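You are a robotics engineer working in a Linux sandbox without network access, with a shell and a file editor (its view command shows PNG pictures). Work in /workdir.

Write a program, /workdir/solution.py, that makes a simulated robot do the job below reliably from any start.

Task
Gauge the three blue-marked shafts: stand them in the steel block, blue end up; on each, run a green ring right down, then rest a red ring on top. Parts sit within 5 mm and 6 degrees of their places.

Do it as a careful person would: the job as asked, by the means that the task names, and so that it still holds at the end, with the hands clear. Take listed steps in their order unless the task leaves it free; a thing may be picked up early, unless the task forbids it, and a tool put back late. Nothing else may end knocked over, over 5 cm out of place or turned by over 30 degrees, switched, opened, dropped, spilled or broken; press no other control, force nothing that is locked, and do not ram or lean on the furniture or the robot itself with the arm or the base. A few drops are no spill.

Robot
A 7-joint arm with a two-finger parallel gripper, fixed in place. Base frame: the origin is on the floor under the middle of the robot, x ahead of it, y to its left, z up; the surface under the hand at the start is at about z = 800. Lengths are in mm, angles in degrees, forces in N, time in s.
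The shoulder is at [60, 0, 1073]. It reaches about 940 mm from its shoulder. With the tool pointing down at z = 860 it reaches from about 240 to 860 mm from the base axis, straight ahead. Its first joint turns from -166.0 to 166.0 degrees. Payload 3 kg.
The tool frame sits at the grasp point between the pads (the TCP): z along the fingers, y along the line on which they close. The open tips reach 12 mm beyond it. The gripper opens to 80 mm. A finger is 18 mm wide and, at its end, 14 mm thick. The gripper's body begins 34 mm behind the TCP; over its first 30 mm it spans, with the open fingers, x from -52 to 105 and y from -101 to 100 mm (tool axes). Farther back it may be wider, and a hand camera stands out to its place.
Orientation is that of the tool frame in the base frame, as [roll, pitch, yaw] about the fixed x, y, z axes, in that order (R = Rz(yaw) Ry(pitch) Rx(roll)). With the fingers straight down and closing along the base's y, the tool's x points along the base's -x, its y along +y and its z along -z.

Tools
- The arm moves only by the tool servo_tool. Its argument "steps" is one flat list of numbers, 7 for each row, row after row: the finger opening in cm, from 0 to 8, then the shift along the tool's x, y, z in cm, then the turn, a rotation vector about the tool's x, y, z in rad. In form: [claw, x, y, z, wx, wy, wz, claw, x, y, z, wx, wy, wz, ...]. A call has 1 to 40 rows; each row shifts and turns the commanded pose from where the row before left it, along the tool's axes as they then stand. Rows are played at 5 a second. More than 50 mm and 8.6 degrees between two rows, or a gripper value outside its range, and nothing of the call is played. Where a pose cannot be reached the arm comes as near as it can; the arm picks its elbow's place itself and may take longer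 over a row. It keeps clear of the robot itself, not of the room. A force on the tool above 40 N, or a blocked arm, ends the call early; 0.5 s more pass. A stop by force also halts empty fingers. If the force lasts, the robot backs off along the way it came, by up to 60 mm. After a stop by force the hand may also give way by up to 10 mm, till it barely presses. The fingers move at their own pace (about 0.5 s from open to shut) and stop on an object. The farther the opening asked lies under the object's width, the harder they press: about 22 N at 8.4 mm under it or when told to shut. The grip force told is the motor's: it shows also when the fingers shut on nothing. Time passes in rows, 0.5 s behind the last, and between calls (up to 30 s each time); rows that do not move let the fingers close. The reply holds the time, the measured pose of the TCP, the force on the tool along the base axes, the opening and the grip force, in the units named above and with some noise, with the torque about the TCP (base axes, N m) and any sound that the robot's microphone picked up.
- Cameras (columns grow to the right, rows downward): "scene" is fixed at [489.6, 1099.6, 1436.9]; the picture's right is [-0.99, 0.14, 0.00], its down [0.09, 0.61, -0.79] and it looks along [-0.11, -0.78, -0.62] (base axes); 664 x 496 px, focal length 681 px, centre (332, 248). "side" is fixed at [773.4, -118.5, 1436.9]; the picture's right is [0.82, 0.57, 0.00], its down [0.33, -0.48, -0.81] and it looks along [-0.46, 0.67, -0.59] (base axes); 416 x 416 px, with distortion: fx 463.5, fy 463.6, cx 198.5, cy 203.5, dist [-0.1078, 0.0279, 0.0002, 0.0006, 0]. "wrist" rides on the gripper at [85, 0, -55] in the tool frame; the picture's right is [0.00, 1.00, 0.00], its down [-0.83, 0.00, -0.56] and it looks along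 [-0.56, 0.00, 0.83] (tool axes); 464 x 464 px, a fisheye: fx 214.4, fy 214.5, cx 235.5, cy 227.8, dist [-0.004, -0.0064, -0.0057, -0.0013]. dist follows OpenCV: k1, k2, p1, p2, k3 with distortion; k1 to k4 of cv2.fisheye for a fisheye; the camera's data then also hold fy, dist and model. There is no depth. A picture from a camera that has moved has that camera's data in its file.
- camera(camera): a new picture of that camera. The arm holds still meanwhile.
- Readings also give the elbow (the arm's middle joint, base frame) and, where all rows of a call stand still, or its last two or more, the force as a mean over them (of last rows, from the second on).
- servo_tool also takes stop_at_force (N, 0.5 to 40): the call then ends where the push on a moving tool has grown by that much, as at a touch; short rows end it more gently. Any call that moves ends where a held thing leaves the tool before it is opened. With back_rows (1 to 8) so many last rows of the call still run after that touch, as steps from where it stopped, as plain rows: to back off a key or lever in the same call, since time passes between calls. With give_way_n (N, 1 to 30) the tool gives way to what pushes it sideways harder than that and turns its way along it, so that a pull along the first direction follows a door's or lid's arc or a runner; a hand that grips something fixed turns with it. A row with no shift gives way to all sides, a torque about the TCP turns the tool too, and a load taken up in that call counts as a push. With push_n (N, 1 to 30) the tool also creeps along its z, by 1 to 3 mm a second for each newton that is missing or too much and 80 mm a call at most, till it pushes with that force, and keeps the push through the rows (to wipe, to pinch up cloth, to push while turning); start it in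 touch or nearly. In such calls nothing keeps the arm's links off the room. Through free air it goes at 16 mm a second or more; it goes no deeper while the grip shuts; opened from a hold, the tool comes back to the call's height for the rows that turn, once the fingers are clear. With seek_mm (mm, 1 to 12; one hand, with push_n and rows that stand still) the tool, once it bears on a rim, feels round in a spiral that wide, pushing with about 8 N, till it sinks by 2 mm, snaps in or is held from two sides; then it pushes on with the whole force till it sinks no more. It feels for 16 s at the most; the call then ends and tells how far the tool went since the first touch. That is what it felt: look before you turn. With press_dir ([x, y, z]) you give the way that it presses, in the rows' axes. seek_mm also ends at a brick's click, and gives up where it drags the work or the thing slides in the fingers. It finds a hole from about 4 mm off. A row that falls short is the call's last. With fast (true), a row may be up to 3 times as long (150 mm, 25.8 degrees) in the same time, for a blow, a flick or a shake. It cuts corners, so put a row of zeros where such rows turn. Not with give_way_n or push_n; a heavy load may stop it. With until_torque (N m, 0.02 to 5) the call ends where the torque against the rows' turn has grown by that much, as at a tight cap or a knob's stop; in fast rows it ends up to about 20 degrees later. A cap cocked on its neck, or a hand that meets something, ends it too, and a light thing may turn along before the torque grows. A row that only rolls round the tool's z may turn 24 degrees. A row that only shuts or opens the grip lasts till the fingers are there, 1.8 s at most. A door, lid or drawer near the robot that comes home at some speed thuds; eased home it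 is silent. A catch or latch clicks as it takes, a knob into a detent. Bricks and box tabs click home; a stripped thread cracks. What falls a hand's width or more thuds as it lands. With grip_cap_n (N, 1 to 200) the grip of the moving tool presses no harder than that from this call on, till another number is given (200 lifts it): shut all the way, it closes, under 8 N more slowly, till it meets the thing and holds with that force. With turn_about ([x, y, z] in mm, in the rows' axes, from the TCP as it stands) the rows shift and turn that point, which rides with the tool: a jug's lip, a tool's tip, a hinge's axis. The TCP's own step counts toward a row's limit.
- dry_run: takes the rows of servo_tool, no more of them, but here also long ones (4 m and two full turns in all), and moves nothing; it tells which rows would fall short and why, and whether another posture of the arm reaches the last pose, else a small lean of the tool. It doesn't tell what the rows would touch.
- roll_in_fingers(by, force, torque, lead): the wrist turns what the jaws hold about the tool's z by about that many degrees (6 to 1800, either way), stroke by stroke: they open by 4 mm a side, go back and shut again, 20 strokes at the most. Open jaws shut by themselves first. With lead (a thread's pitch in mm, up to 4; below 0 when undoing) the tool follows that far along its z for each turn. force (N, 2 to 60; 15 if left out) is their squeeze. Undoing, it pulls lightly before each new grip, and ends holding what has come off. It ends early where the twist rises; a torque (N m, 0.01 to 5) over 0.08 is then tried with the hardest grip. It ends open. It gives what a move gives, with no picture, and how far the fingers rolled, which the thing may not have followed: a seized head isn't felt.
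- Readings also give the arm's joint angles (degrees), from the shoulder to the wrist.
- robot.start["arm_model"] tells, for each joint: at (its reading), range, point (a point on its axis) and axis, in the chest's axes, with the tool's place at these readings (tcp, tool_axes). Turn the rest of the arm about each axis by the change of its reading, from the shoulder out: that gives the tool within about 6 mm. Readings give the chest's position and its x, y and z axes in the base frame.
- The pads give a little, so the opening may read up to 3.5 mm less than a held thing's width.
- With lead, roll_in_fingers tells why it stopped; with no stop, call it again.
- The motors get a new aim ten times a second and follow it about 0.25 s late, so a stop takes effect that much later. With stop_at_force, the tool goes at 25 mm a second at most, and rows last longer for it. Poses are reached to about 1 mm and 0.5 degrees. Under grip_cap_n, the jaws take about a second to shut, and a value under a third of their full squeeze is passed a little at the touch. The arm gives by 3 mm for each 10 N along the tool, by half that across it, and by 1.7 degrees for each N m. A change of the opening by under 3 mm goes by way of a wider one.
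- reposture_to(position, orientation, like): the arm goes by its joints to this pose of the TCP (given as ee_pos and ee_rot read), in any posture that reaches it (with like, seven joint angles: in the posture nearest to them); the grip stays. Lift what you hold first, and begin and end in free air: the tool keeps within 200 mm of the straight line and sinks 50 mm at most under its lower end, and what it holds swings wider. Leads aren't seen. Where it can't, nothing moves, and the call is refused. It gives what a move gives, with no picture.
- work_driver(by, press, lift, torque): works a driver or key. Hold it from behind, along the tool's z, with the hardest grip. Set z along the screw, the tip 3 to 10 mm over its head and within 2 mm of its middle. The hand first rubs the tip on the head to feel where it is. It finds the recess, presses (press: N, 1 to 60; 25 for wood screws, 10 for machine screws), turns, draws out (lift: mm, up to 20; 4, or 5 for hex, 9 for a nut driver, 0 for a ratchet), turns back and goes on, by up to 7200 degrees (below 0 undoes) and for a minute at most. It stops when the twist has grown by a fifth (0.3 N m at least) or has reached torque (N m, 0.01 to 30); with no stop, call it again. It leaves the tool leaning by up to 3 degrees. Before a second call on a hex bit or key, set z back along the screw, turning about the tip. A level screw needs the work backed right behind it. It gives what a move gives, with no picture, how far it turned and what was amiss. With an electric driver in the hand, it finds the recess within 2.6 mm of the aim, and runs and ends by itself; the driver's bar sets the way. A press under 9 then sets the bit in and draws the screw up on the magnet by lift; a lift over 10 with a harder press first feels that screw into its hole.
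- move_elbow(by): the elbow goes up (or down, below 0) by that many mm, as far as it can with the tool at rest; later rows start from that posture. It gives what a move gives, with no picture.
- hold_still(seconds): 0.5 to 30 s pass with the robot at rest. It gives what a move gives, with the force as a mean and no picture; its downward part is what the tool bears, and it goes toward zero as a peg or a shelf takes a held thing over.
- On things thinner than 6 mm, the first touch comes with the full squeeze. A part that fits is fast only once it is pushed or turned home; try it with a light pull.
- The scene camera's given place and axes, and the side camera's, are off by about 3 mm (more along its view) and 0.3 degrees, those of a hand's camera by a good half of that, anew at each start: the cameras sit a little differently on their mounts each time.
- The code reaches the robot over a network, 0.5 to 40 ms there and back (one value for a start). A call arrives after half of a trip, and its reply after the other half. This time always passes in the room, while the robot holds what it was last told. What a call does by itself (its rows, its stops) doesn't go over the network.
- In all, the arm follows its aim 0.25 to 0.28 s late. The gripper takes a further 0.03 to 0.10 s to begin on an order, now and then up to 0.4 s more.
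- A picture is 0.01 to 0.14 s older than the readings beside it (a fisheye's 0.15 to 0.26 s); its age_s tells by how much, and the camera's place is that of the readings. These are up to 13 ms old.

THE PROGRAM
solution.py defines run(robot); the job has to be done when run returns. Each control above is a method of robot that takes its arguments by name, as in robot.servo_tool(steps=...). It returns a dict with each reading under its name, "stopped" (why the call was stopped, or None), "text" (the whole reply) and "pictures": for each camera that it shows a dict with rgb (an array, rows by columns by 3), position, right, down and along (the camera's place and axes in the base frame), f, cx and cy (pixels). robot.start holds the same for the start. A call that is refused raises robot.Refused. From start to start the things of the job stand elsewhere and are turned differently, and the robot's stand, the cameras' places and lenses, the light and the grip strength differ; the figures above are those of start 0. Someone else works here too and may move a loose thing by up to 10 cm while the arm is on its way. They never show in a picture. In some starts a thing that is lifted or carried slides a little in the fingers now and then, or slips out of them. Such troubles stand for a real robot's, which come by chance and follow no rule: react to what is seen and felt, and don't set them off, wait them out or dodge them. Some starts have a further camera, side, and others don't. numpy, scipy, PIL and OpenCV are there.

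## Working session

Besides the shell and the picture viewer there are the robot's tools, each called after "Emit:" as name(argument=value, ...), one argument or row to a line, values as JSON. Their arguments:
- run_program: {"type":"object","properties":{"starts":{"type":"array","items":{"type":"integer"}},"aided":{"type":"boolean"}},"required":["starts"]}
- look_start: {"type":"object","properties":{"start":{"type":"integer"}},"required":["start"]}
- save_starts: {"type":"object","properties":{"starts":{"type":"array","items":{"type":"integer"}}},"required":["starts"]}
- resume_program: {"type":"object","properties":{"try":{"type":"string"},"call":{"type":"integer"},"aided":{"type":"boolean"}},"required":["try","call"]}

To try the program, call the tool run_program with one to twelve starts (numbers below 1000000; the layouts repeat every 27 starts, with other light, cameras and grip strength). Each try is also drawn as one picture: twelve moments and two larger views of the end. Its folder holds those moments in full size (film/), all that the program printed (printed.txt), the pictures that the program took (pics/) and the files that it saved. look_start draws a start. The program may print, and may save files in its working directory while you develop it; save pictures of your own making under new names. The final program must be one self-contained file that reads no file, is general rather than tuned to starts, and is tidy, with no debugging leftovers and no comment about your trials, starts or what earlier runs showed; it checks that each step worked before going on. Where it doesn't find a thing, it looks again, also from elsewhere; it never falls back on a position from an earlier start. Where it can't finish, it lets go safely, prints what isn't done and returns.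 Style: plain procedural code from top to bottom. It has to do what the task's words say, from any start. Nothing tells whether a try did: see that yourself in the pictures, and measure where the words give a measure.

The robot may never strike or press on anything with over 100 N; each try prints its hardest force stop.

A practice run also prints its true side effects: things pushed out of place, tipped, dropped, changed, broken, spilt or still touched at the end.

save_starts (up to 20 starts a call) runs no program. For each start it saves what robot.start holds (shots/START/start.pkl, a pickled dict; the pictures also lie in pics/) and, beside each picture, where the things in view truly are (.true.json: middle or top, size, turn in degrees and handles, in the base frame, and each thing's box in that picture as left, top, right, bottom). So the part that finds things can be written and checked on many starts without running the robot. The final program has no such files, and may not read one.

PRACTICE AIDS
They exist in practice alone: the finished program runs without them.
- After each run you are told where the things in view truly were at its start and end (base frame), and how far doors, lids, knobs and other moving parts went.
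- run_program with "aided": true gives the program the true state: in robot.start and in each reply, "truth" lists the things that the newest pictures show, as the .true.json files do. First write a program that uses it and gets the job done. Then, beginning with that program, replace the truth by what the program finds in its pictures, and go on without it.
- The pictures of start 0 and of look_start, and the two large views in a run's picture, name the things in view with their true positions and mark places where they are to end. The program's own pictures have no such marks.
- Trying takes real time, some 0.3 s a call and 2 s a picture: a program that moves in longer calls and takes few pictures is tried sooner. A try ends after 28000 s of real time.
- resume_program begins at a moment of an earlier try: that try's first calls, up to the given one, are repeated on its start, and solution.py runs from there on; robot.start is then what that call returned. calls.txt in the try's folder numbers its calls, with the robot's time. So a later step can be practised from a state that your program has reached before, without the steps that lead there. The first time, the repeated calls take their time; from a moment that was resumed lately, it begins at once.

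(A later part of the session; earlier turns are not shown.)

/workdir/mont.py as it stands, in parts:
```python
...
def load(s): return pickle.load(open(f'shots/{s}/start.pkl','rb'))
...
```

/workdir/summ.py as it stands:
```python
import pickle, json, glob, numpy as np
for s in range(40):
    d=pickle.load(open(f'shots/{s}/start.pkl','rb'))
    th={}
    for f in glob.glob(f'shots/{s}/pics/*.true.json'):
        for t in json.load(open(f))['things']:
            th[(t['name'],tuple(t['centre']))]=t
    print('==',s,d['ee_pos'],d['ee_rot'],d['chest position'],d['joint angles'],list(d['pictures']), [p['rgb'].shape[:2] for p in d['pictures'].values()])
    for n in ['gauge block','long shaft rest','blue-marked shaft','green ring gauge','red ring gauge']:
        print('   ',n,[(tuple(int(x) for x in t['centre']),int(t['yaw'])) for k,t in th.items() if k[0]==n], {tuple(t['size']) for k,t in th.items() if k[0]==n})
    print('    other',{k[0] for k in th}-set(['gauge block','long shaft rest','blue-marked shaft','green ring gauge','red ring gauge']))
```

View /workdir/v/sc1.png

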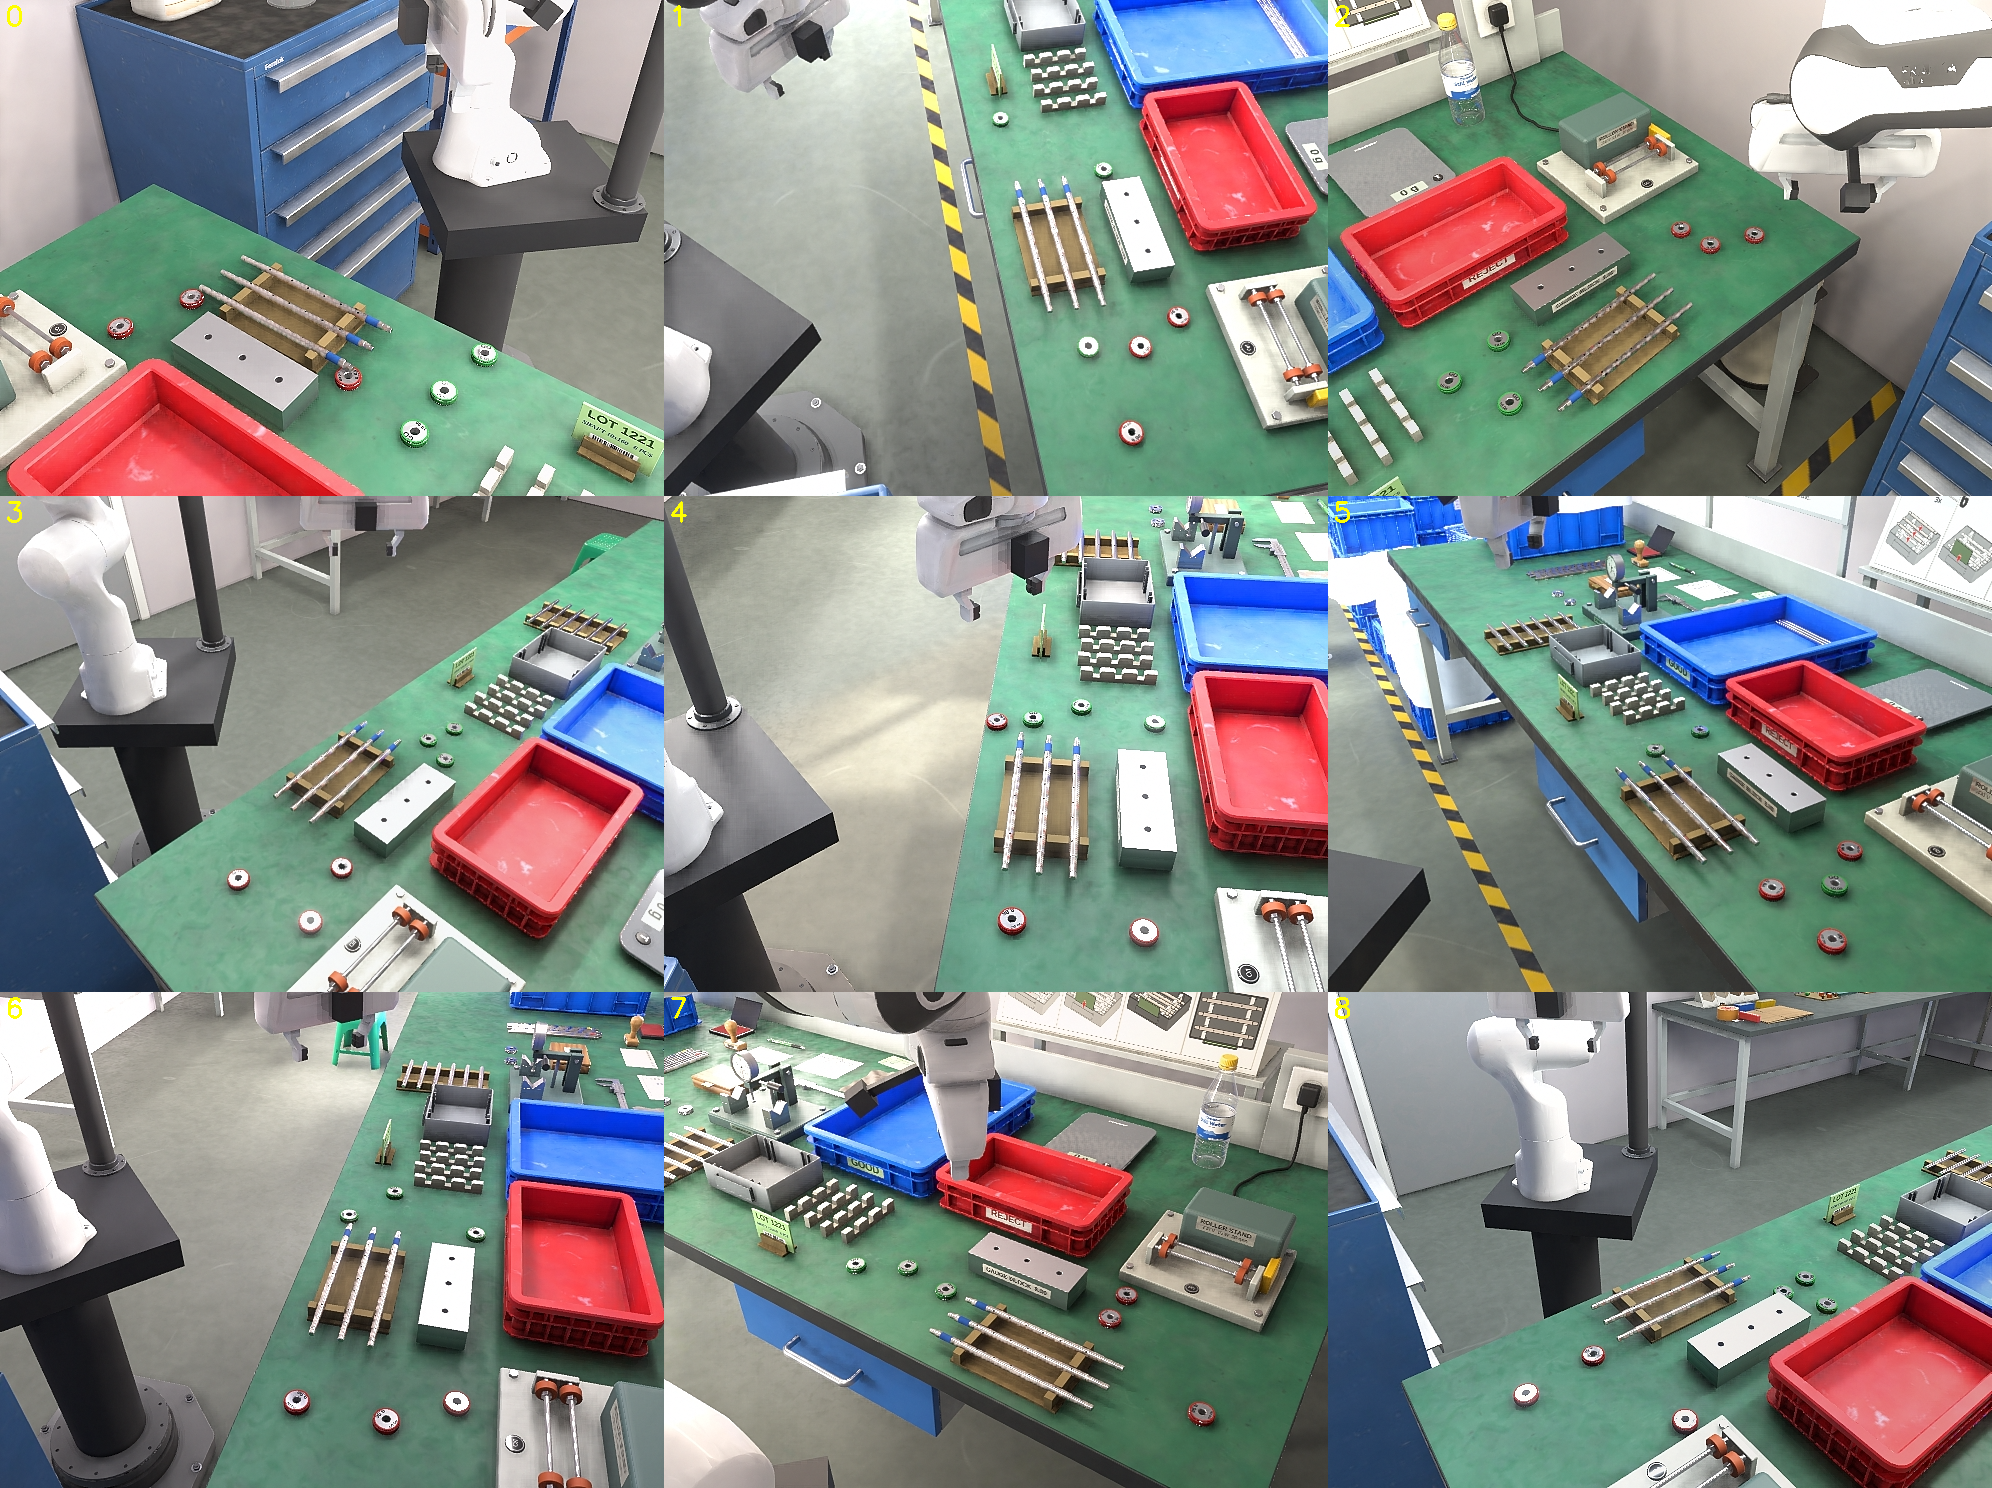

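View /workdir/v/wr1.png

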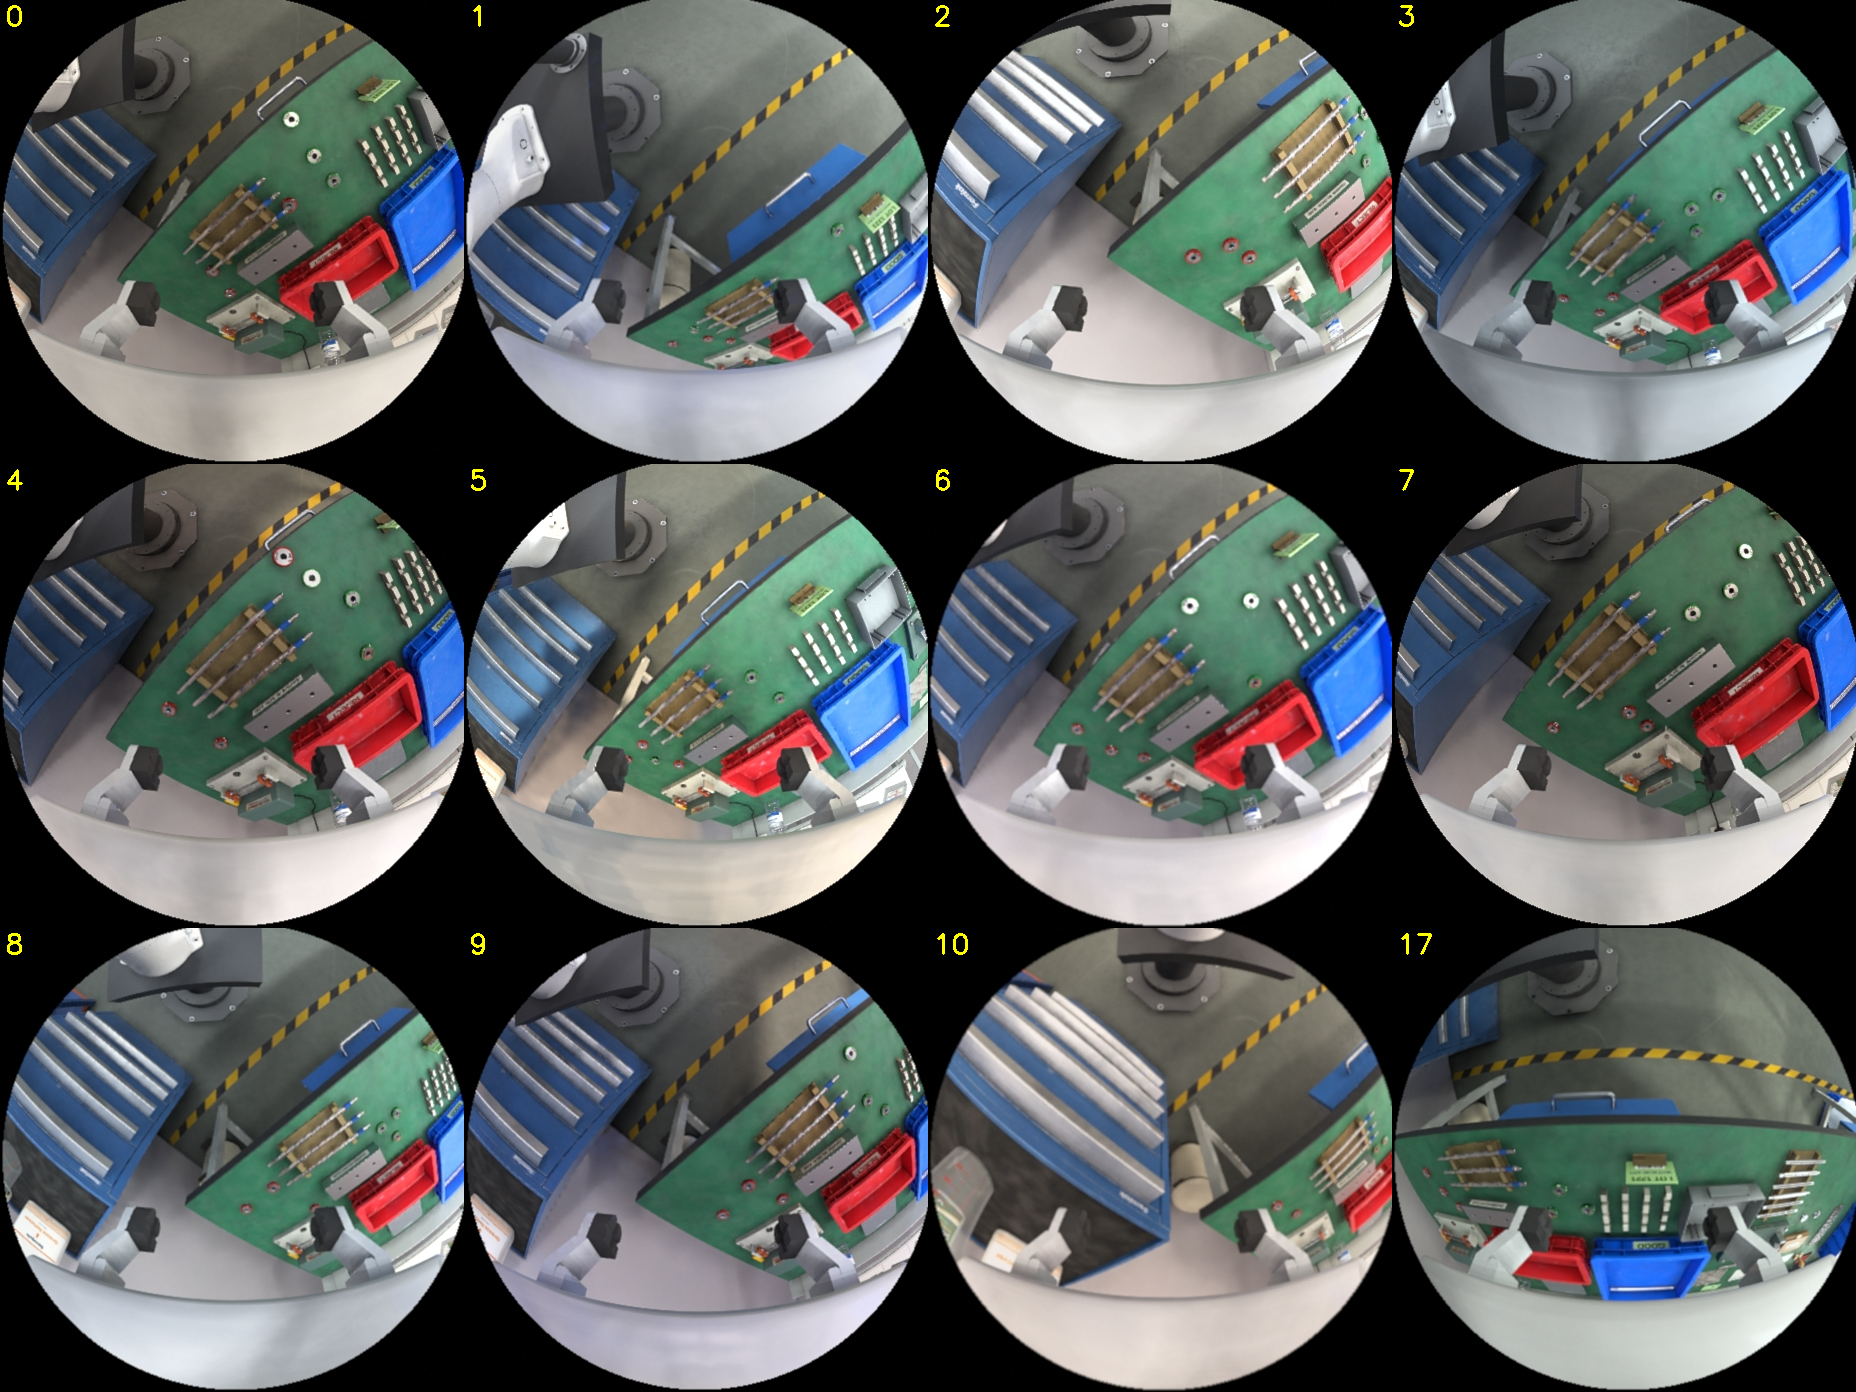

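View /workdir/v/sd1.png

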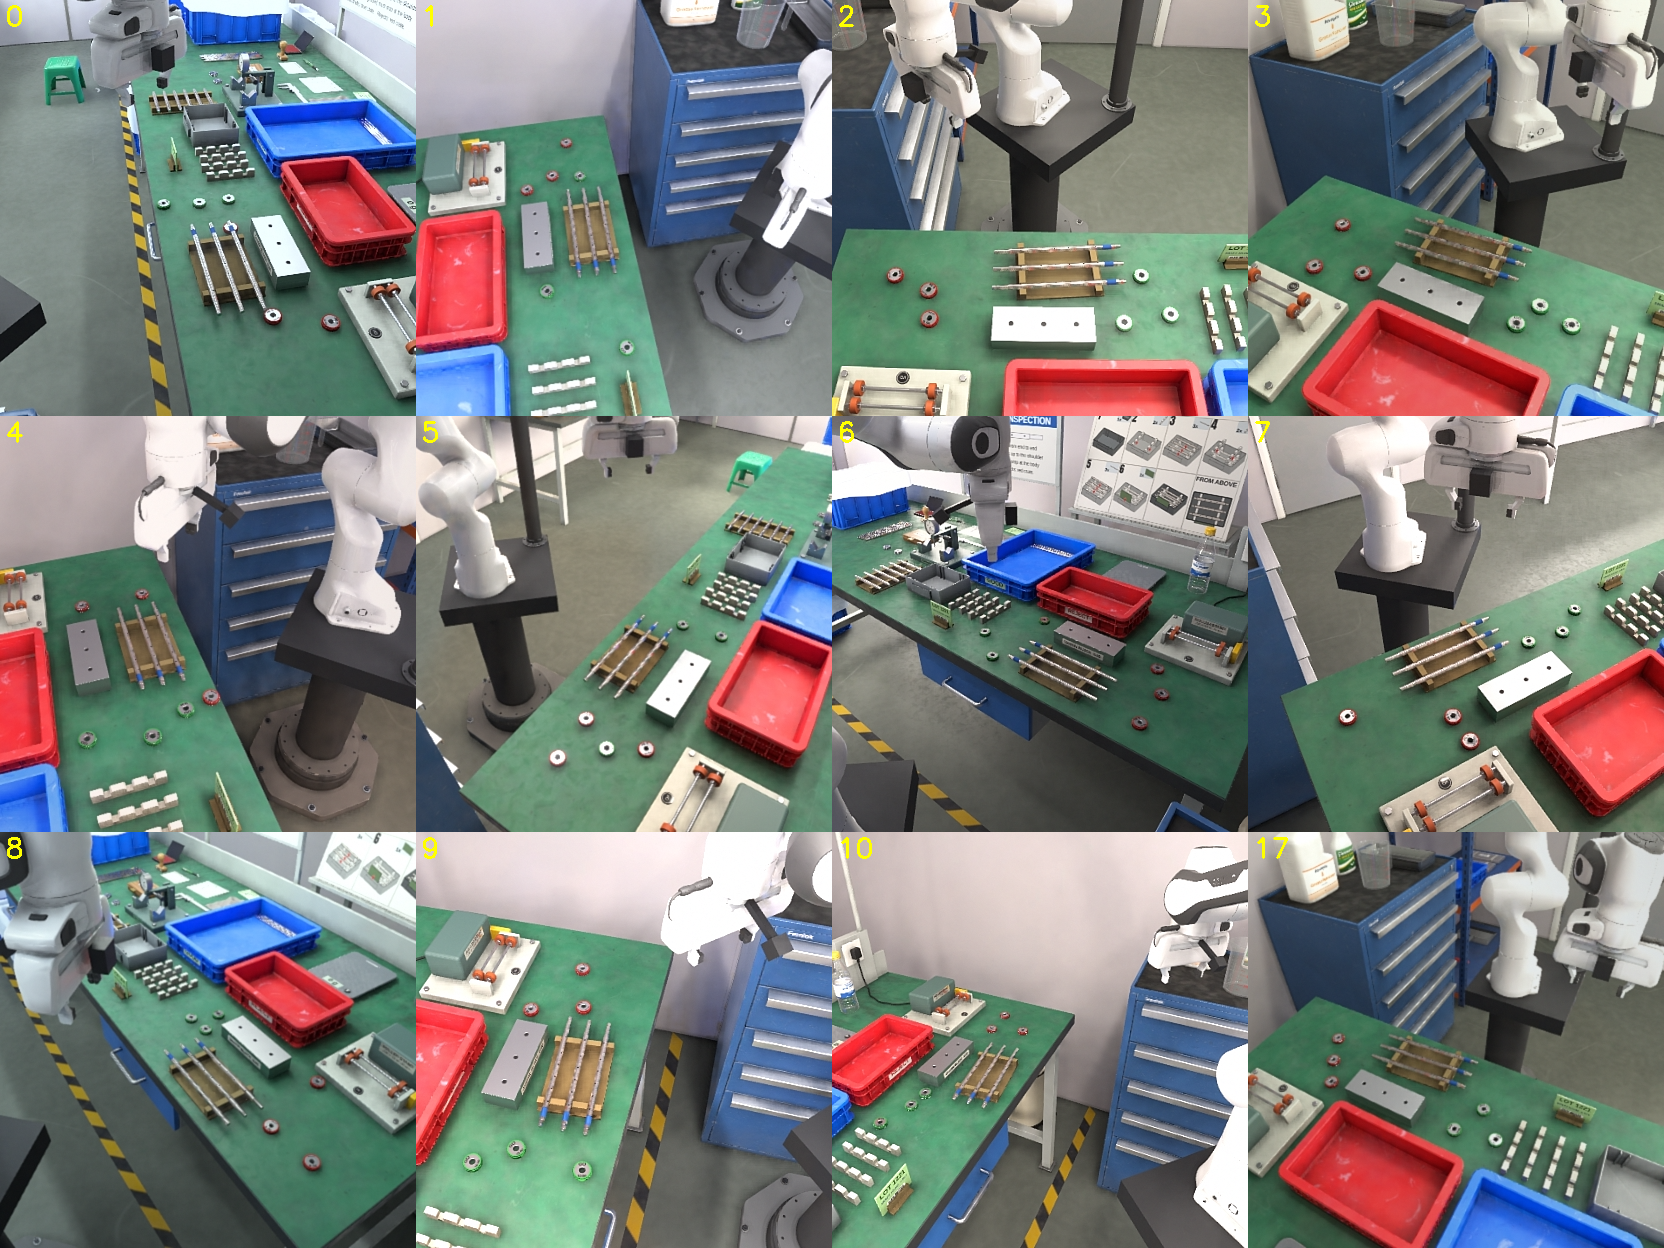

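Emit:
look_start(
  start=2,
)

```text
time_s: 0.0
ee_pos: [440.3, 203.6, 1068.2]
ee_rot: [-180.0, 0.0, 180.0]
wrist_force: [-0.5, 0.2, 0.2]
torque: [0.01, -0.01, 0.04]
finger_gap: 79.9
finger_force: 0.1
joint angles: [26.4, -19.8, 1.6, 140.2, 0.6, 59.6, 27.6]
elbow: [32.4, -10.2, 1396.2]
chest position: [0.0, -0.1, 1073.0]
chest axes: [[1.0, 0.0004, 0.0], [-0.0004, 1.0, 0.0], [0.0, 0.0, 1.0]]
pictures: runs/003_start2/pics/000_scene.png, runs/003_start2/pics/000_wrist.png, runs/003_start2/pics/000_side.png
```

```bash
cd /workdir; python3 -c "
import pickle,cv2,numpy as np
def L(s,c): return pickle.load(open(f'shots/{s}/start.pkl','rb'))['pictures'][c]['rgb'][:,:,::-1]
a=cv2.resize(L(2,'scene')[210:430,90:450],None,fx=4,fy=4,interpolation=cv2.INTER_CUBIC)
b=cv2.resize(L(0,'scene')[240:460,150:510],None,fx=4,fy=4,interpolation=cv2.INTER_CUBIC)
cv2.imwrite('v/z.png',np.vstack([a,b]))
"; python3 summ.py | cut -c1-200 | grep '==' | tail -13
```

```text
== 27 [336.4, 447.6, 1086.8] [-180.0, 0.0, -180.0] [0.0, 0.1, 1072.9] [58.2, -4.4, 0.1, 121.3, 0.0, 63.0, 58.3] ['scene', 'wrist', 'side'] [(496, 664), (464, 464), (416, 416)]
== 28 [365.8, 99.4, 1089.5] [180.0, 0.0, -180.0] [0.1, 0.0, 1073.0] [35.9, -44.4, -15.7, 154.0, -11.6, 69.7, 28.7] ['scene', 'wrist', 'side'] [(496, 664), (464, 464), (416, 416)]
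== 29 [245.3, 451.9, 1097.9] [-180.0, 0.0, -180.0] [-0.0, -0.2, 1073.2] [66.2, -11.3, 1.4, 127.2, 0.3, 64.0, 67.4] ['scene', 'wrist', 'side'] [(496, 664), (464, 464), (416, 416)]
== 30 [22.1, 378.4, 1137.1] [180.0, 0.0, 180.0] [0.1, 0.0, 1073.1] [63.8, -36.4, 26.3, 139.6, 15.8, 74.4, 81.2] ['scene', 'wrist', 'side'] [(496, 664), (464, 464), (416, 416)]
== 31 [63.1, 384.9, 1050.0] [179.9, -0.1, -179.9] [0.2, -0.0, 1073.0] [72.5, -28.6, 16.2, 149.5, 9.1, 58.3, 82.0] ['scene', 'wrist', 'side'] [(496, 664), (464, 464), (416, 416)]
== 32 [403.4, 76.7, 1118.5] [-180.0, 0.0, -180.0] [0.1, 0.1, 1072.8] [10.4, -37.3, 1.8, 146.6, 1.2, 70.8, 11.5] ['scene', 'wrist', 'side'] [(496, 664), (464, 464), (416, 416)]
== 33 [471.1, -0.8, 1070.5] [180.0, 0.0, 180.0] [0.1, 0.1, 1073.1] [-0.4, -23.7, 0.2, 143.3, 0.1, 60.4, -0.2] ['scene', 'wrist', 'side'] [(496, 664), (464, 464), (416, 416)]
== 34 [414.1, 252.9, 1153.3] [180.0, 0.0, -180.0] [0.2, -0.0, 1072.8] [35.3, -22.4, 0.2, 129.8, 0.1, 72.6, 35.5] ['scene', 'wrist', 'side'] [(496, 664), (464, 464), (416, 416)]
== 35 [325.9, 455.2, 1099.9] [-180.0, 0.0, -180.0] [0.0, -0.1, 1073.1] [59.7, -4.7, 0.0, 119.8, 0.0, 64.9, 59.7] ['scene', 'wrist', 'side'] [(496, 664), (464, 464), (416, 416)]
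== 36 [456.9, 321.2, 1104.1] [-180.0, 0.0, -180.0] [-0.1, -0.0, 1073.0] [37.8, -7.7, 1.1, 122.5, 0.2, 65.2, 38.8] ['scene', 'wrist', 'side'] [(496, 664), (464, 464), (416, 416)]
== 37 [440.6, 216.7, 1051.1] [180.0, 0.0, 180.0] [0.0, 0.1, 1072.8] [29.0, -17.5, 0.6, 140.7, 0.2, 56.8, 29.4] ['scene', 'wrist', 'side'] [(496, 664), (464, 464), (416, 416)]
== 38 [388.6, 132.5, 1090.8] [-180.0, 0.0, 180.0] [-0.1, 0.1, 1073.0] [22.1, -35.9, -0.2, 149.7, -0.1, 66.2, 22.1] ['scene', 'wrist', 'side'] [(496, 664), (464, 464), (416, 416)]
== 39 [432.7, 219.0, 1082.7] [180.0, 0.0, 180.0] [0.1, 0.1, 1073.2] [28.9, -20.5, 1.4, 138.6, 0.6, 61.9, 29.9] ['scene', 'wrist', 'side'] [(496, 664), (464, 464), (416, 416)]
```

View /workdir/v/z.png

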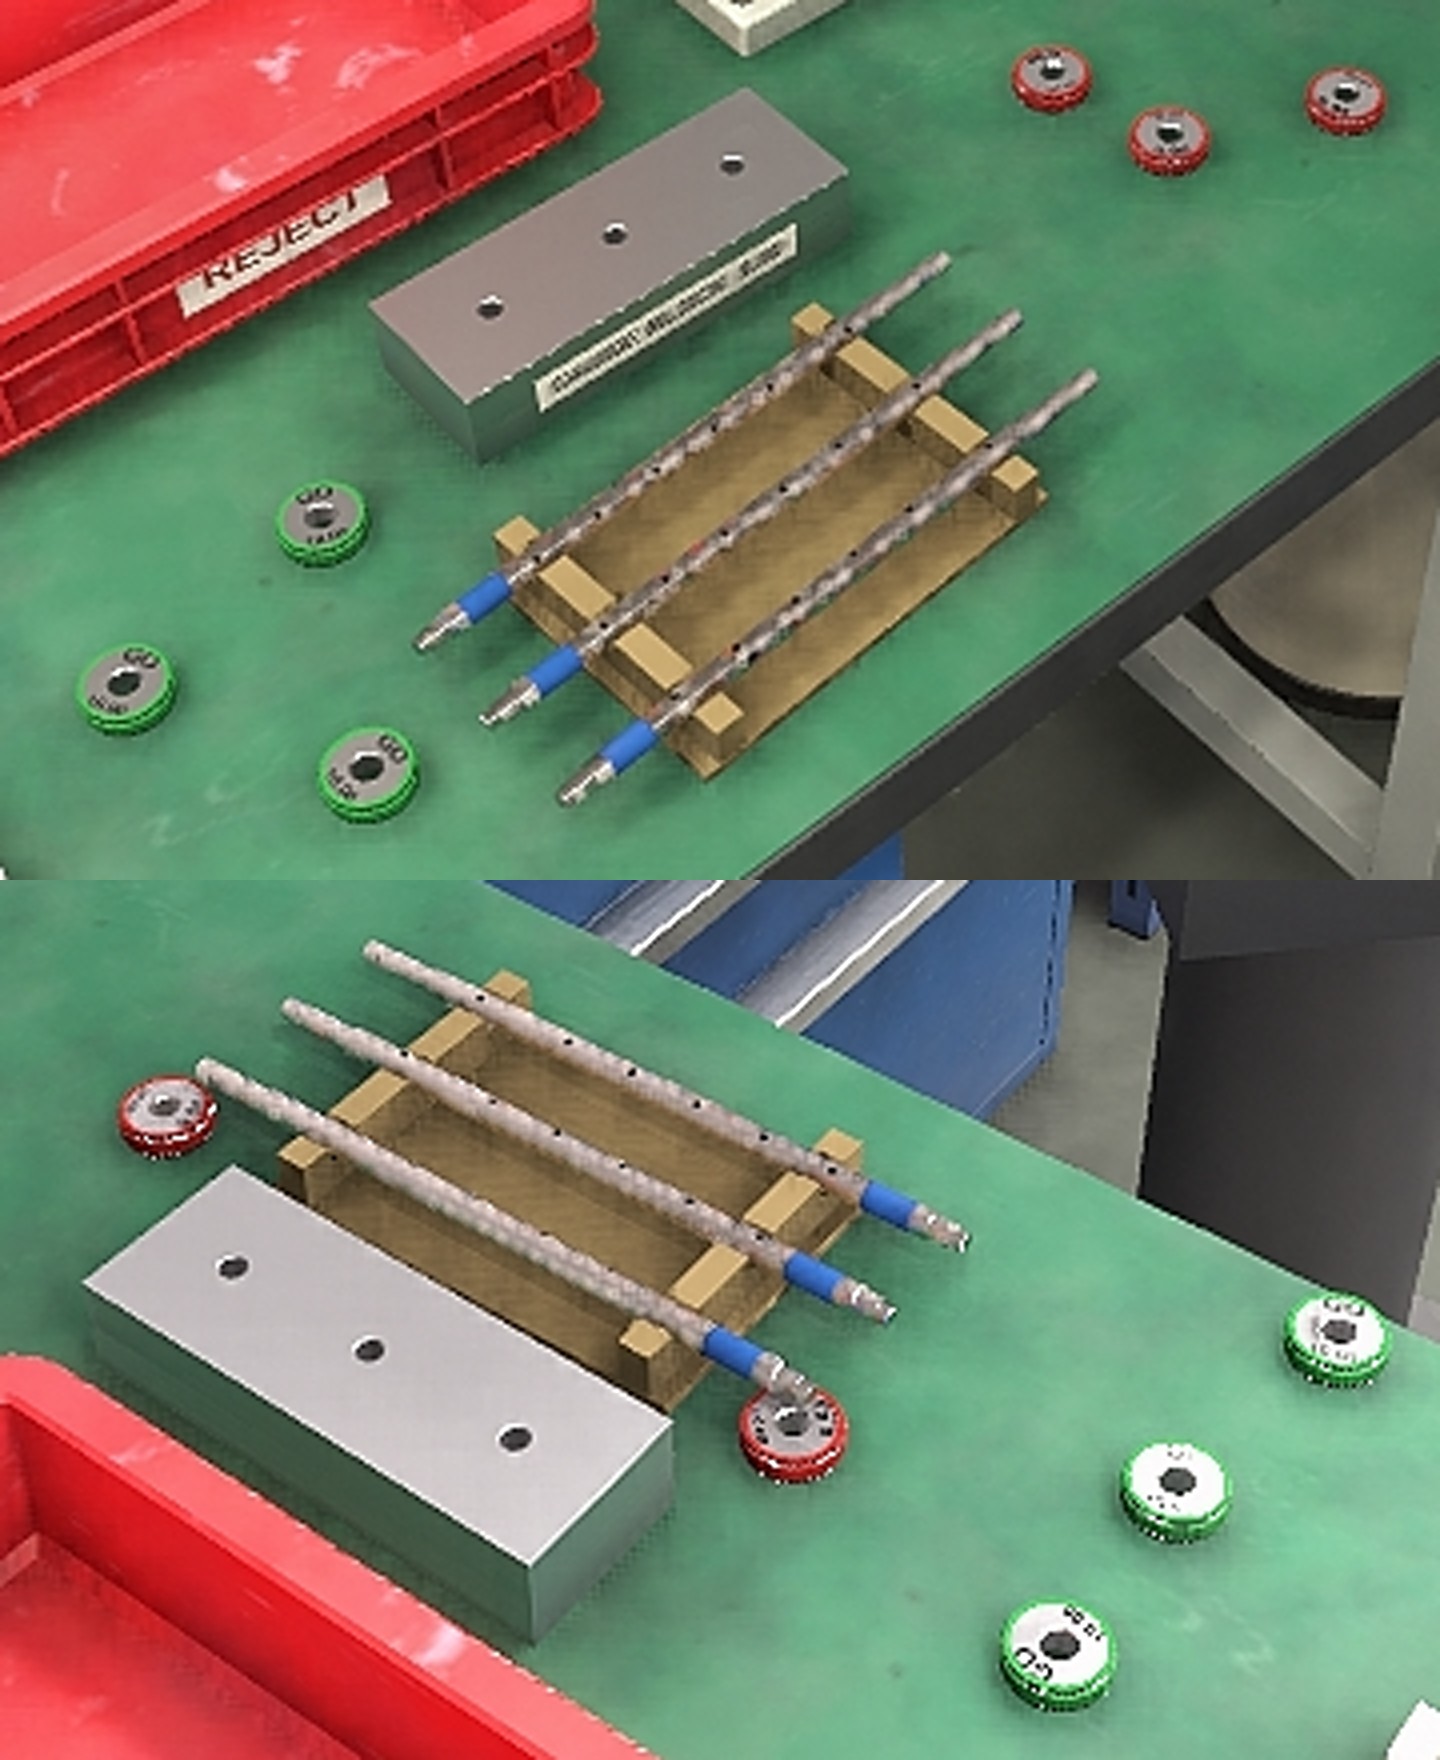

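```bash
cd /workdir; python3 -c "
import cv2,numpy as np
a=cv2.imread('runs/003_start2/pics/000_scene.png'); cv2.imwrite('v/z.png',cv2.resize(a,None,fx=2,fy=2,interpolation=cv2.INTER_CUBIC))
"; ls runs/* runs/*/*; python3 - <<'E'
import pickle, json, glob, numpy as np
np.set_printoptions(suppress=True,precision=1)
for s in range(27):
    d=pickle.load(open(f'/workdir/shots/{s}/start.pkl','rb'))
    w=d['pictures']['wrist']
    print(s, w['position']-d['ee_pos'], w['right'].round(3).tolist(), w['along'].round(3).tolist(), w['f'],w['cx'],w['cy'],w['dist'].tolist(), d['pictures']['scene']['f'], 'dist' in d['pictures']['scene'])
E
```

```text
runs/003_start2:
pics

runs/003_start2/pics:
000_scene.json
000_scene.png
000_side.json
000_side.png
000_wrist.json
000_wrist.png
0 [-84.9  -1.   54. ] [0.0, 1.0, -0.0] [0.562, -0.0, -0.827] 214.4 235.5 227.8 [-0.004, -0.0064, -0.0057, -0.0013] 681.4 False
1 [-84.4  -0.5  54. ] [-0.0, 1.0, -0.001] [0.563, -0.0, -0.826] 214.4 235.5 227.8 [-0.004, -0.0064, -0.0057, -0.0013] 628.9 False
2 [-85.7  -0.5  54.5] [0.001, 1.0, -0.001] [0.562, -0.002, -0.827] 214.4 235.5 227.8 [-0.004, -0.0064, -0.0057, -0.0013] 681.4 False
3 [-85.2  -1.   54. ] [0.0, 1.0, -0.001] [0.563, -0.001, -0.827] 214.4 235.5 227.8 [-0.004, -0.0064, -0.0057, -0.0013] 536.4 False
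4 [-85.2   0.9  53.8] [-0.0, 1.0, -0.001] [0.562, -0.001, -0.827] 214.4 235.5 227.8 [-0.004, -0.0064, -0.0057, -0.0013] 681.4 False
5 [-84.1  -0.5  54.3] [-0.0, 1.0, -0.0] [0.562, -0.0, -0.827] 214.4 235.5 227.8 [-0.004, -0.0064, -0.0057, -0.0013] 672.3 False
6 [-84.   -0.3  53.7] [-0.0, 1.0, -0.0] [0.563, -0.0, -0.827] 214.4 235.5 227.8 [-0.004, -0.0064, -0.0057, -0.0013] 603.7 False
7 [-84.3   0.   54.4] [-0.0, 1.0, 0.0] [0.562, 0.0, -0.827] 214.4 235.5 227.8 [-0.004, -0.0064, -0.0057, -0.0013] 681.4 False
8 [-84.9   1.   54.4] [-0.001, 1.0, -0.0] [0.562, 0.001, -0.827] 214.4 235.5 227.8 [-0.004, -0.0064, -0.0057, -0.0013] 556.5 False
9 [-84.1  -0.1  54.1] [-0.001, 1.0, -0.0] [0.562, 0.0, -0.827] 214.4 235.5 227.8 [-0.004, -0.0064, -0.0057, -0.0013] 588.3 False
10 [-84.   -0.2  54.2] [0.001, 1.0, -0.001] [0.561, -0.002, -0.828] 214.4 235.5 227.8 [-0.004, -0.0064, -0.0057, -0.0013] 543.3 False
11 [-85.5  -0.6  54.4] [0.002, 1.0, -0.0] [0.562, -0.001, -0.827] 214.4 235.5 227.8 [-0.004, -0.0064, -0.0057, -0.0013] 639.6 False
12 [-84.5  -0.7  54.1] [0.001, 1.0, 0.0] [0.564, -0.0, -0.826] 214.4 235.5 227.8 [-0.004, -0.0064, -0.0057, -0.0013] 536.0 False
13 [-84.3   0.8  53.9] [0.001, 1.0, 0.002] [0.563, 0.001, -0.827] 214.4 235.5 227.8 [-0.004, -0.0064, -0.0057, -0.0013] 652.0 False
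14 [-85.1  -0.9  54.2] [0.001, 1.0, -0.0] [0.561, -0.001, -0.828] 214.4 235.5 227.8 [-0.004, -0.0064, -0.0057, -0.0013] 574.7 False
15 [-84.7  -1.3  54.2] [-0.0, 1.0, 0.0] [0.562, 0.0, -0.828] 214.4 235.5 227.8 [-0.004, -0.0064, -0.0057, -0.0013] 552.9 False
16 [-84.3  -0.6  54.5] [-0.001, 1.0, 0.0] [0.563, 0.001, -0.826] 214.4 235.5 227.8 [-0.004, -0.0064, -0.0057, -0.0013] 565.5 False
17 [-85.4  -0.8  54.1] [0.001, 1.0, 0.0] [0.563, -0.0, -0.826] 214.4 235.5 227.8 [-0.004, -0.0064, -0.0057, -0.0013] 573.6 False
18 [-85.9  -0.4  54.1] [-0.0, 1.0, -0.001] [0.563, -0.001, -0.826] 214.4 235.5 227.8 [-0.004, -0.0064, -0.0057, -0.0013] 667.2 False
19 [-85.9  -0.7  54.3] [0.001, 1.0, 0.001] [0.562, 0.0, -0.827] 214.4 235.5 227.8 [-0.004, -0.0064, -0.0057, -0.0013] 632.4 False
20 [-85.7  -0.6  54.4] [0.0, 1.0, 0.0] [0.561, 0.0, -0.828] 214.4 235.5 227.8 [-0.004, -0.0064, -0.0057, -0.0013] 533.6 False
21 [-85.7   0.5  54.1] [-0.0, 1.0, 0.001] [0.561, 0.001, -0.828] 214.4 235.5 227.8 [-0.004, -0.0064, -0.0057, -0.0013] 681.4 False
22 [-86.    0.9  54.1] [-0.0, 1.0, 0.001] [0.562, 0.001, -0.827] 214.4 235.5 227.8 [-0.004, -0.0064, -0.0057, -0.0013] 579.5 False
23 [-85.4   0.4  54.4] [0.001, 1.0, 0.001] [0.562, 0.0, -0.827] 214.4 235.5 227.8 [-0.004, -0.0064, -0.0057, -0.0013] 534.6 False
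24 [-85.7  -1.1  54.2] [-0.001, 1.0, -0.0] [0.563, 0.0, -0.826] 214.4 235.5 227.8 [-0.004, -0.0064, -0.0057, -0.0013] 634.0 False
25 [-83.8  -0.2  53.9] [0.0, 1.0, 0.001] [0.562, 0.001, -0.827] 214.4 235.5 227.8 [-0.004, -0.0064, -0.0057, -0.0013] 681.4 False
26 [-86.2   0.5  54.1] [-0.002, 1.0, 0.001] [0.562, 0.002, -0.827] 214.4 235.5 227.8 [-0.004, -0.0064, -0.0057, -0.0013] 548.7 False
```

View /workdir/v/z.png

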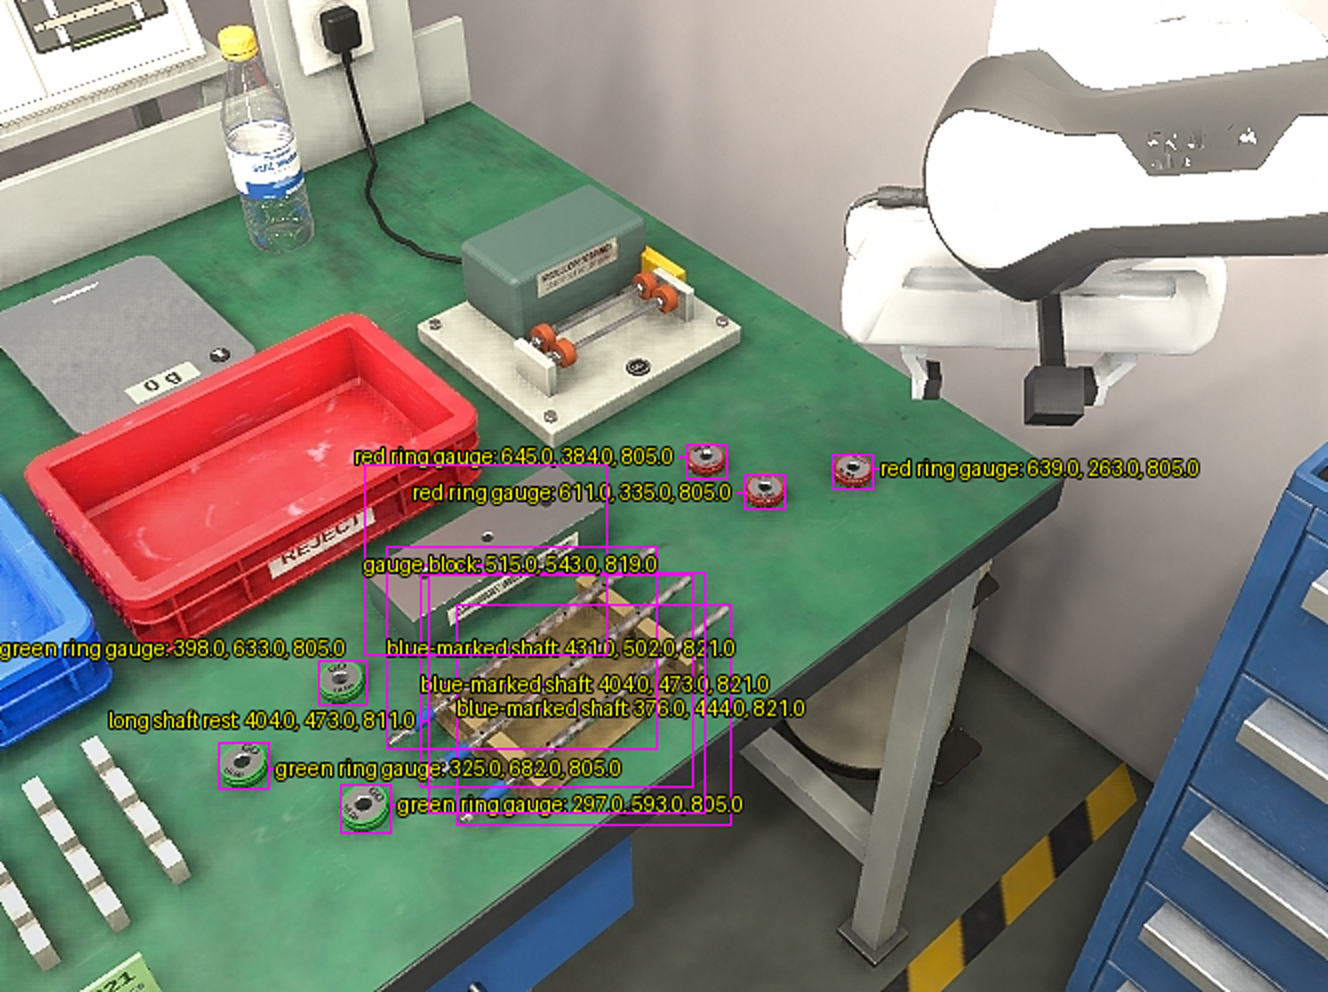

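```bash
cd /workdir; cat > kin.py <<'E'
import pickle, numpy as np
from scipy.spatial.transform import Rotation as Rot
np.set_printoptions(suppress=True,precision=1,linewidth=200)
d=pickle.load(open('/workdir/shots/0/start.pkl','rb')); M=d['arm_model']
at=np.array(M['at']); rng=np.array(M['range']); P=np.array(M['point'])+[0,0,1073]; A=np.array(M['axis']); A/=np.linalg.norm(A,axis=1)[:,None]
T0=np.array(M['tcp'])+[0,0,1073]; R0=np.array(M['tool_axes']).T
def rod(a,t):
    K=np.array([[0,-a[2],a[1]],[a[2],0,-a[0]],[-a[1],a[0],0]]); return np.eye(3)+np.sin(t)*K+(1-np.cos(t))*K@K
def fk(q):
    R=np.eye(3); t=np.zeros(3); ps=[];ax=[]
    for i in range(7):
        ps.append(R@P[i]+t); ax.append(R@A[i])
        r=rod(A[i],np.radians(q[i]-at[i])); t=t+R@(P[i]-r@P[i]); R=R@r
    return R@T0+t,R@R0,np.array(ps),np.array(ax)
def ik(p,R,q,n=80,pull=0.05):
    q=np.array(q,float); mid=rng.mean(1); half=(rng[:,1]-rng[:,0])/2
    for k in range(n):
        pp,RR,ps,ax=fk(q)
        e=np.r_[(p-pp)/300,Rot.from_matrix(R@RR.T).as_rotvec()]
        J=np.vstack([np.cross(ax,pp-ps).T/300,ax.T])
        Ji=J.T@np.linalg.inv(J@J.T+1e-3*np.eye(6))
        g=-((q-mid)/half)**7*(pull*10 if k<n-10 else 0)
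        dq=Ji@e+(np.eye(7)-Ji@J)@g
        dq*=min(1,0.3/np.abs(dq).max())
        q=np.clip(q+np.degrees(dq),rng[:,0],rng[:,1])
    pp,RR,ps,ax=fk(q)
    return q,np.linalg.norm(p-pp)+300*np.linalg.norm(Rot.from_matrix(R@RR.T).as_rotvec()),ps
def frame(head,tilt):
    h=np.array([np.cos(np.radians(head)),np.sin(np.radians(head)),0]); t=np.radians(tilt); Z=np.array([0,0,1.])
    z=h*np.sin(t)-Z*np.cos(t); x=h*np.cos(t)+Z*np.sin(t)
    return np.c_[x,np.cross(z,x),z]
if __name__=='__main__':
    rs=np.random.RandomState(0)
    for blk in [(479,437),(515,543),(621,508)]:
      for head in [-45,0,45,90,135]:
        for z in [880,1080]:
            R=frame(head,85); best=[]
            for k in range(8):
                q0=rng[:,0]+(rng[:,1]-rng[:,0])*(0.2+0.6*rs.rand(7)); q0[0]=45+rs.randn()*30
                q,e,ps=ik(np.array([*blk,z]),R,q0)
                if e<1: best.append((np.minimum(q-rng[:,0],rng[:,1]-q).min(),q,ps))
            best=[b for b in best if b[2][3][2]>1000]
            best.sort(key=lambda b:-b[0])
            for b in best[:1]: print(blk,head,z,'margin %.0f'%b[0],b[1],'elbow',b[2][3],'wrist',b[2][5])
            if not best: print(blk,head,z,'none')
E
python3 kin.py
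```

```text
(479, 437) -45 880 margin 50 [ 71.4  48.7  -6.7  93.6 -66.5  95.5 -36.7] elbow [ 162.   273.2 1220. ] wrist [300.3 541.3 968.3]
(479, 437) -45 1080 margin 71 [ 63.   27.8   4.5  98.5 -74.1 105.6 -50.2] elbow [ 154.   199.1 1314.2] wrist [ 288.8  531.5 1154.1]
(479, 437) 0 880 margin 50 [  95.5   37.9  -35.5  124.3 -104.3   57.9  -15.8] elbow [  83.9  250.4 1281.3] wrist [280.2 413.  982.4]
(479, 437) 0 1080 margin 45 [-42.4 -48.4  89.1 129.3 -84.4  24.6 -36.4] elbow [ -58.3  219.5 1284. ] wrist [ 278.9  384.7 1168.6]
(479, 437) 45 880 margin 3 [ 122.9   68.2  -65.1  134.  -161.    55.2   53.2] elbow [ -43.6  297.8 1158.2] wrist [286.6 344.2 950.6]
(479, 437) 45 1080 none
(479, 437) 90 880 margin 48 [  9.9  33.1  22.2 125.8 111.9  64.4  16.3] elbow [ 287.5   71.2 1296.2] wrist [454.4 238.1 982.2]
(479, 437) 90 1080 margin 43 [-10.7   5.9  44.8 131.3 109.8  60.3  39.4] elbow [ 159.9   40.4 1381.3] wrist [ 423.1  236.7 1165.8]
(479, 437) 135 880 margin 52 [27.3 47.3 -1.2 95.6 72.6 97.6 34.9] elbow [ 316.9  130.7 1226.6] wrist [584.7 260.  969.9]
(479, 437) 135 1080 margin 70 [ 41.3  27.5 -18.8 100.6  79.9 108.1  49.2] elbow [ 239.2  121.9 1317.4] wrist [ 574.2  247.7 1155.4]
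(515, 543) -45 880 margin 29 [ 69.6  70.4  -4.2  54.2 -69.1 103.8 -52.6] elbow [ 178.9  302.9 1101.3] wrist [323.  636.1 951.3]
(515, 543) -45 1080 margin 49 [ 68.4  50.   -0.9  63.2 -75.2 108.5 -63.5] elbow [ 169.7  274.  1212.8] wrist [ 315.9  630.7 1137.2]
(515, 543) 0 880 margin 55 [  71.5   43.9  -10.2  102.6 -105.9   66.1  -30.1] elbow [ 161.8  258.8 1244.2] wrist [315.4 498.8 973.9]
(515, 543) 0 1080 margin 66 [ 88.7  24.4 -30.9 107.8 -97.2  56.3 -46.8] elbow [ 106.7  193.9 1331.6] wrist [ 314.   478.8 1158. ]
(515, 543) 45 880 margin 3 [ 110.8   66.8  -60.8  111.9 -160.5   44.1   43.8] elbow [  18.6  311.8 1160.8] wrist [330.  444.2 961.3]
(515, 543) 45 1080 none
(515, 543) 90 880 margin 48 [ 22.   42.7  19.8 106.8 115.6  57.   21.8] elbow [ 301.1  127.6 1252.7] wrist [482.4 343.9 979.5]
(515, 543) 90 1080 margin 62 [-14.5  37.   66.8 110.2  98.8  31.4  35.3] elbow [ 288.3   19.3 1305.8] wrist [ 464.2  343.  1169.6]
(515, 543) 135 880 margin 38 [33.6 60.9 -1.2 71.2 78.9 96.2 46.6] elbow [ 324.5  173.4 1154.5] wrist [611.9 355.7 958.2]
(515, 543) 135 1080 margin 58 [ 35.9  41.1  -5.   78.   82.1 100.3  59.3] elbow [ 282.8  152.2 1257. ] wrist [ 604.6  346.5 1142.8]
(621, 508) -45 880 margin 22 [ 58.8  76.9  -0.5  43.  -78.3  99.  -58.6] elbow [ 229.7  278.9 1064. ] wrist [424.9 597.9 943.7]
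(621, 508) -45 1080 margin 44 [ 52.7  55.3  12.1  55.6 -89.3 105.3 -67.7] elbow [ 231.5  253.8 1186.4] wrist [ 419.7  594.2 1131.3]
(621, 508) 0 880 margin 50 [  65.5   48.7  -16.7   94.7 -111.3   55.9  -28.7] elbow [ 201.8  253.7 1222.1] wrist [421.5 465.7 974.9]
(621, 508) 0 1080 margin 57 [ 96.5  41.9 -59.4  99.3 -89.7  31.7 -43.4] elbow [ 103.1  248.6 1280.4] wrist [ 420.4  447.6 1161.8]
(621, 508) 45 880 margin 1 [-14.5  74.6  63.2 100.5 162.7  40.  -50.4] elbow [ 382.9   -7.4 1121.3] wrist [526.6 317.6 953.9]
(621, 508) 45 1080 none
(621, 508) 90 880 margin 49 [ 22.2  49.6  11.2  92.2 106.4  61.6  33.6] elbow [ 325.3  125.8 1216.1] wrist [572.3 308.2 971. ]
(621, 508) 90 1080 margin 67 [ 9.3 31.  28.  97.6 96.6 51.9 49.4] elbow [ 275.8   74.7 1306.5] wrist [ 554.2  306.8 1155.1]
(621, 508) 135 880 none
(621, 508) 135 1080 margin 33 [ 24.2  64.6   2.9  39.2  77.6 107.1  73.9] elbow [ 351.   135.1 1134. ] wrist [ 705.5  303.9 1122.4]
```

```bash
cd /workdir; python3 -c "
import pickle,cv2,numpy as np
def L(s,c): return pickle.load(open(f'shots/{s}/start.pkl','rb'))['pictures'][c]['rgb'][:,:,::-1]
f=lambda a: cv2.resize(a,None,fx=3,fy=3,interpolation=cv2.INTER_CUBIC)
cv2.imwrite('v/z.png',np.hstack([f(L(7,'scene')[0:200,170:370]),f(L(2,'side')[0:200,0:200]),f(L(8,'side')[0:200,0:140])]))
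"
```

```text
(no output)
```

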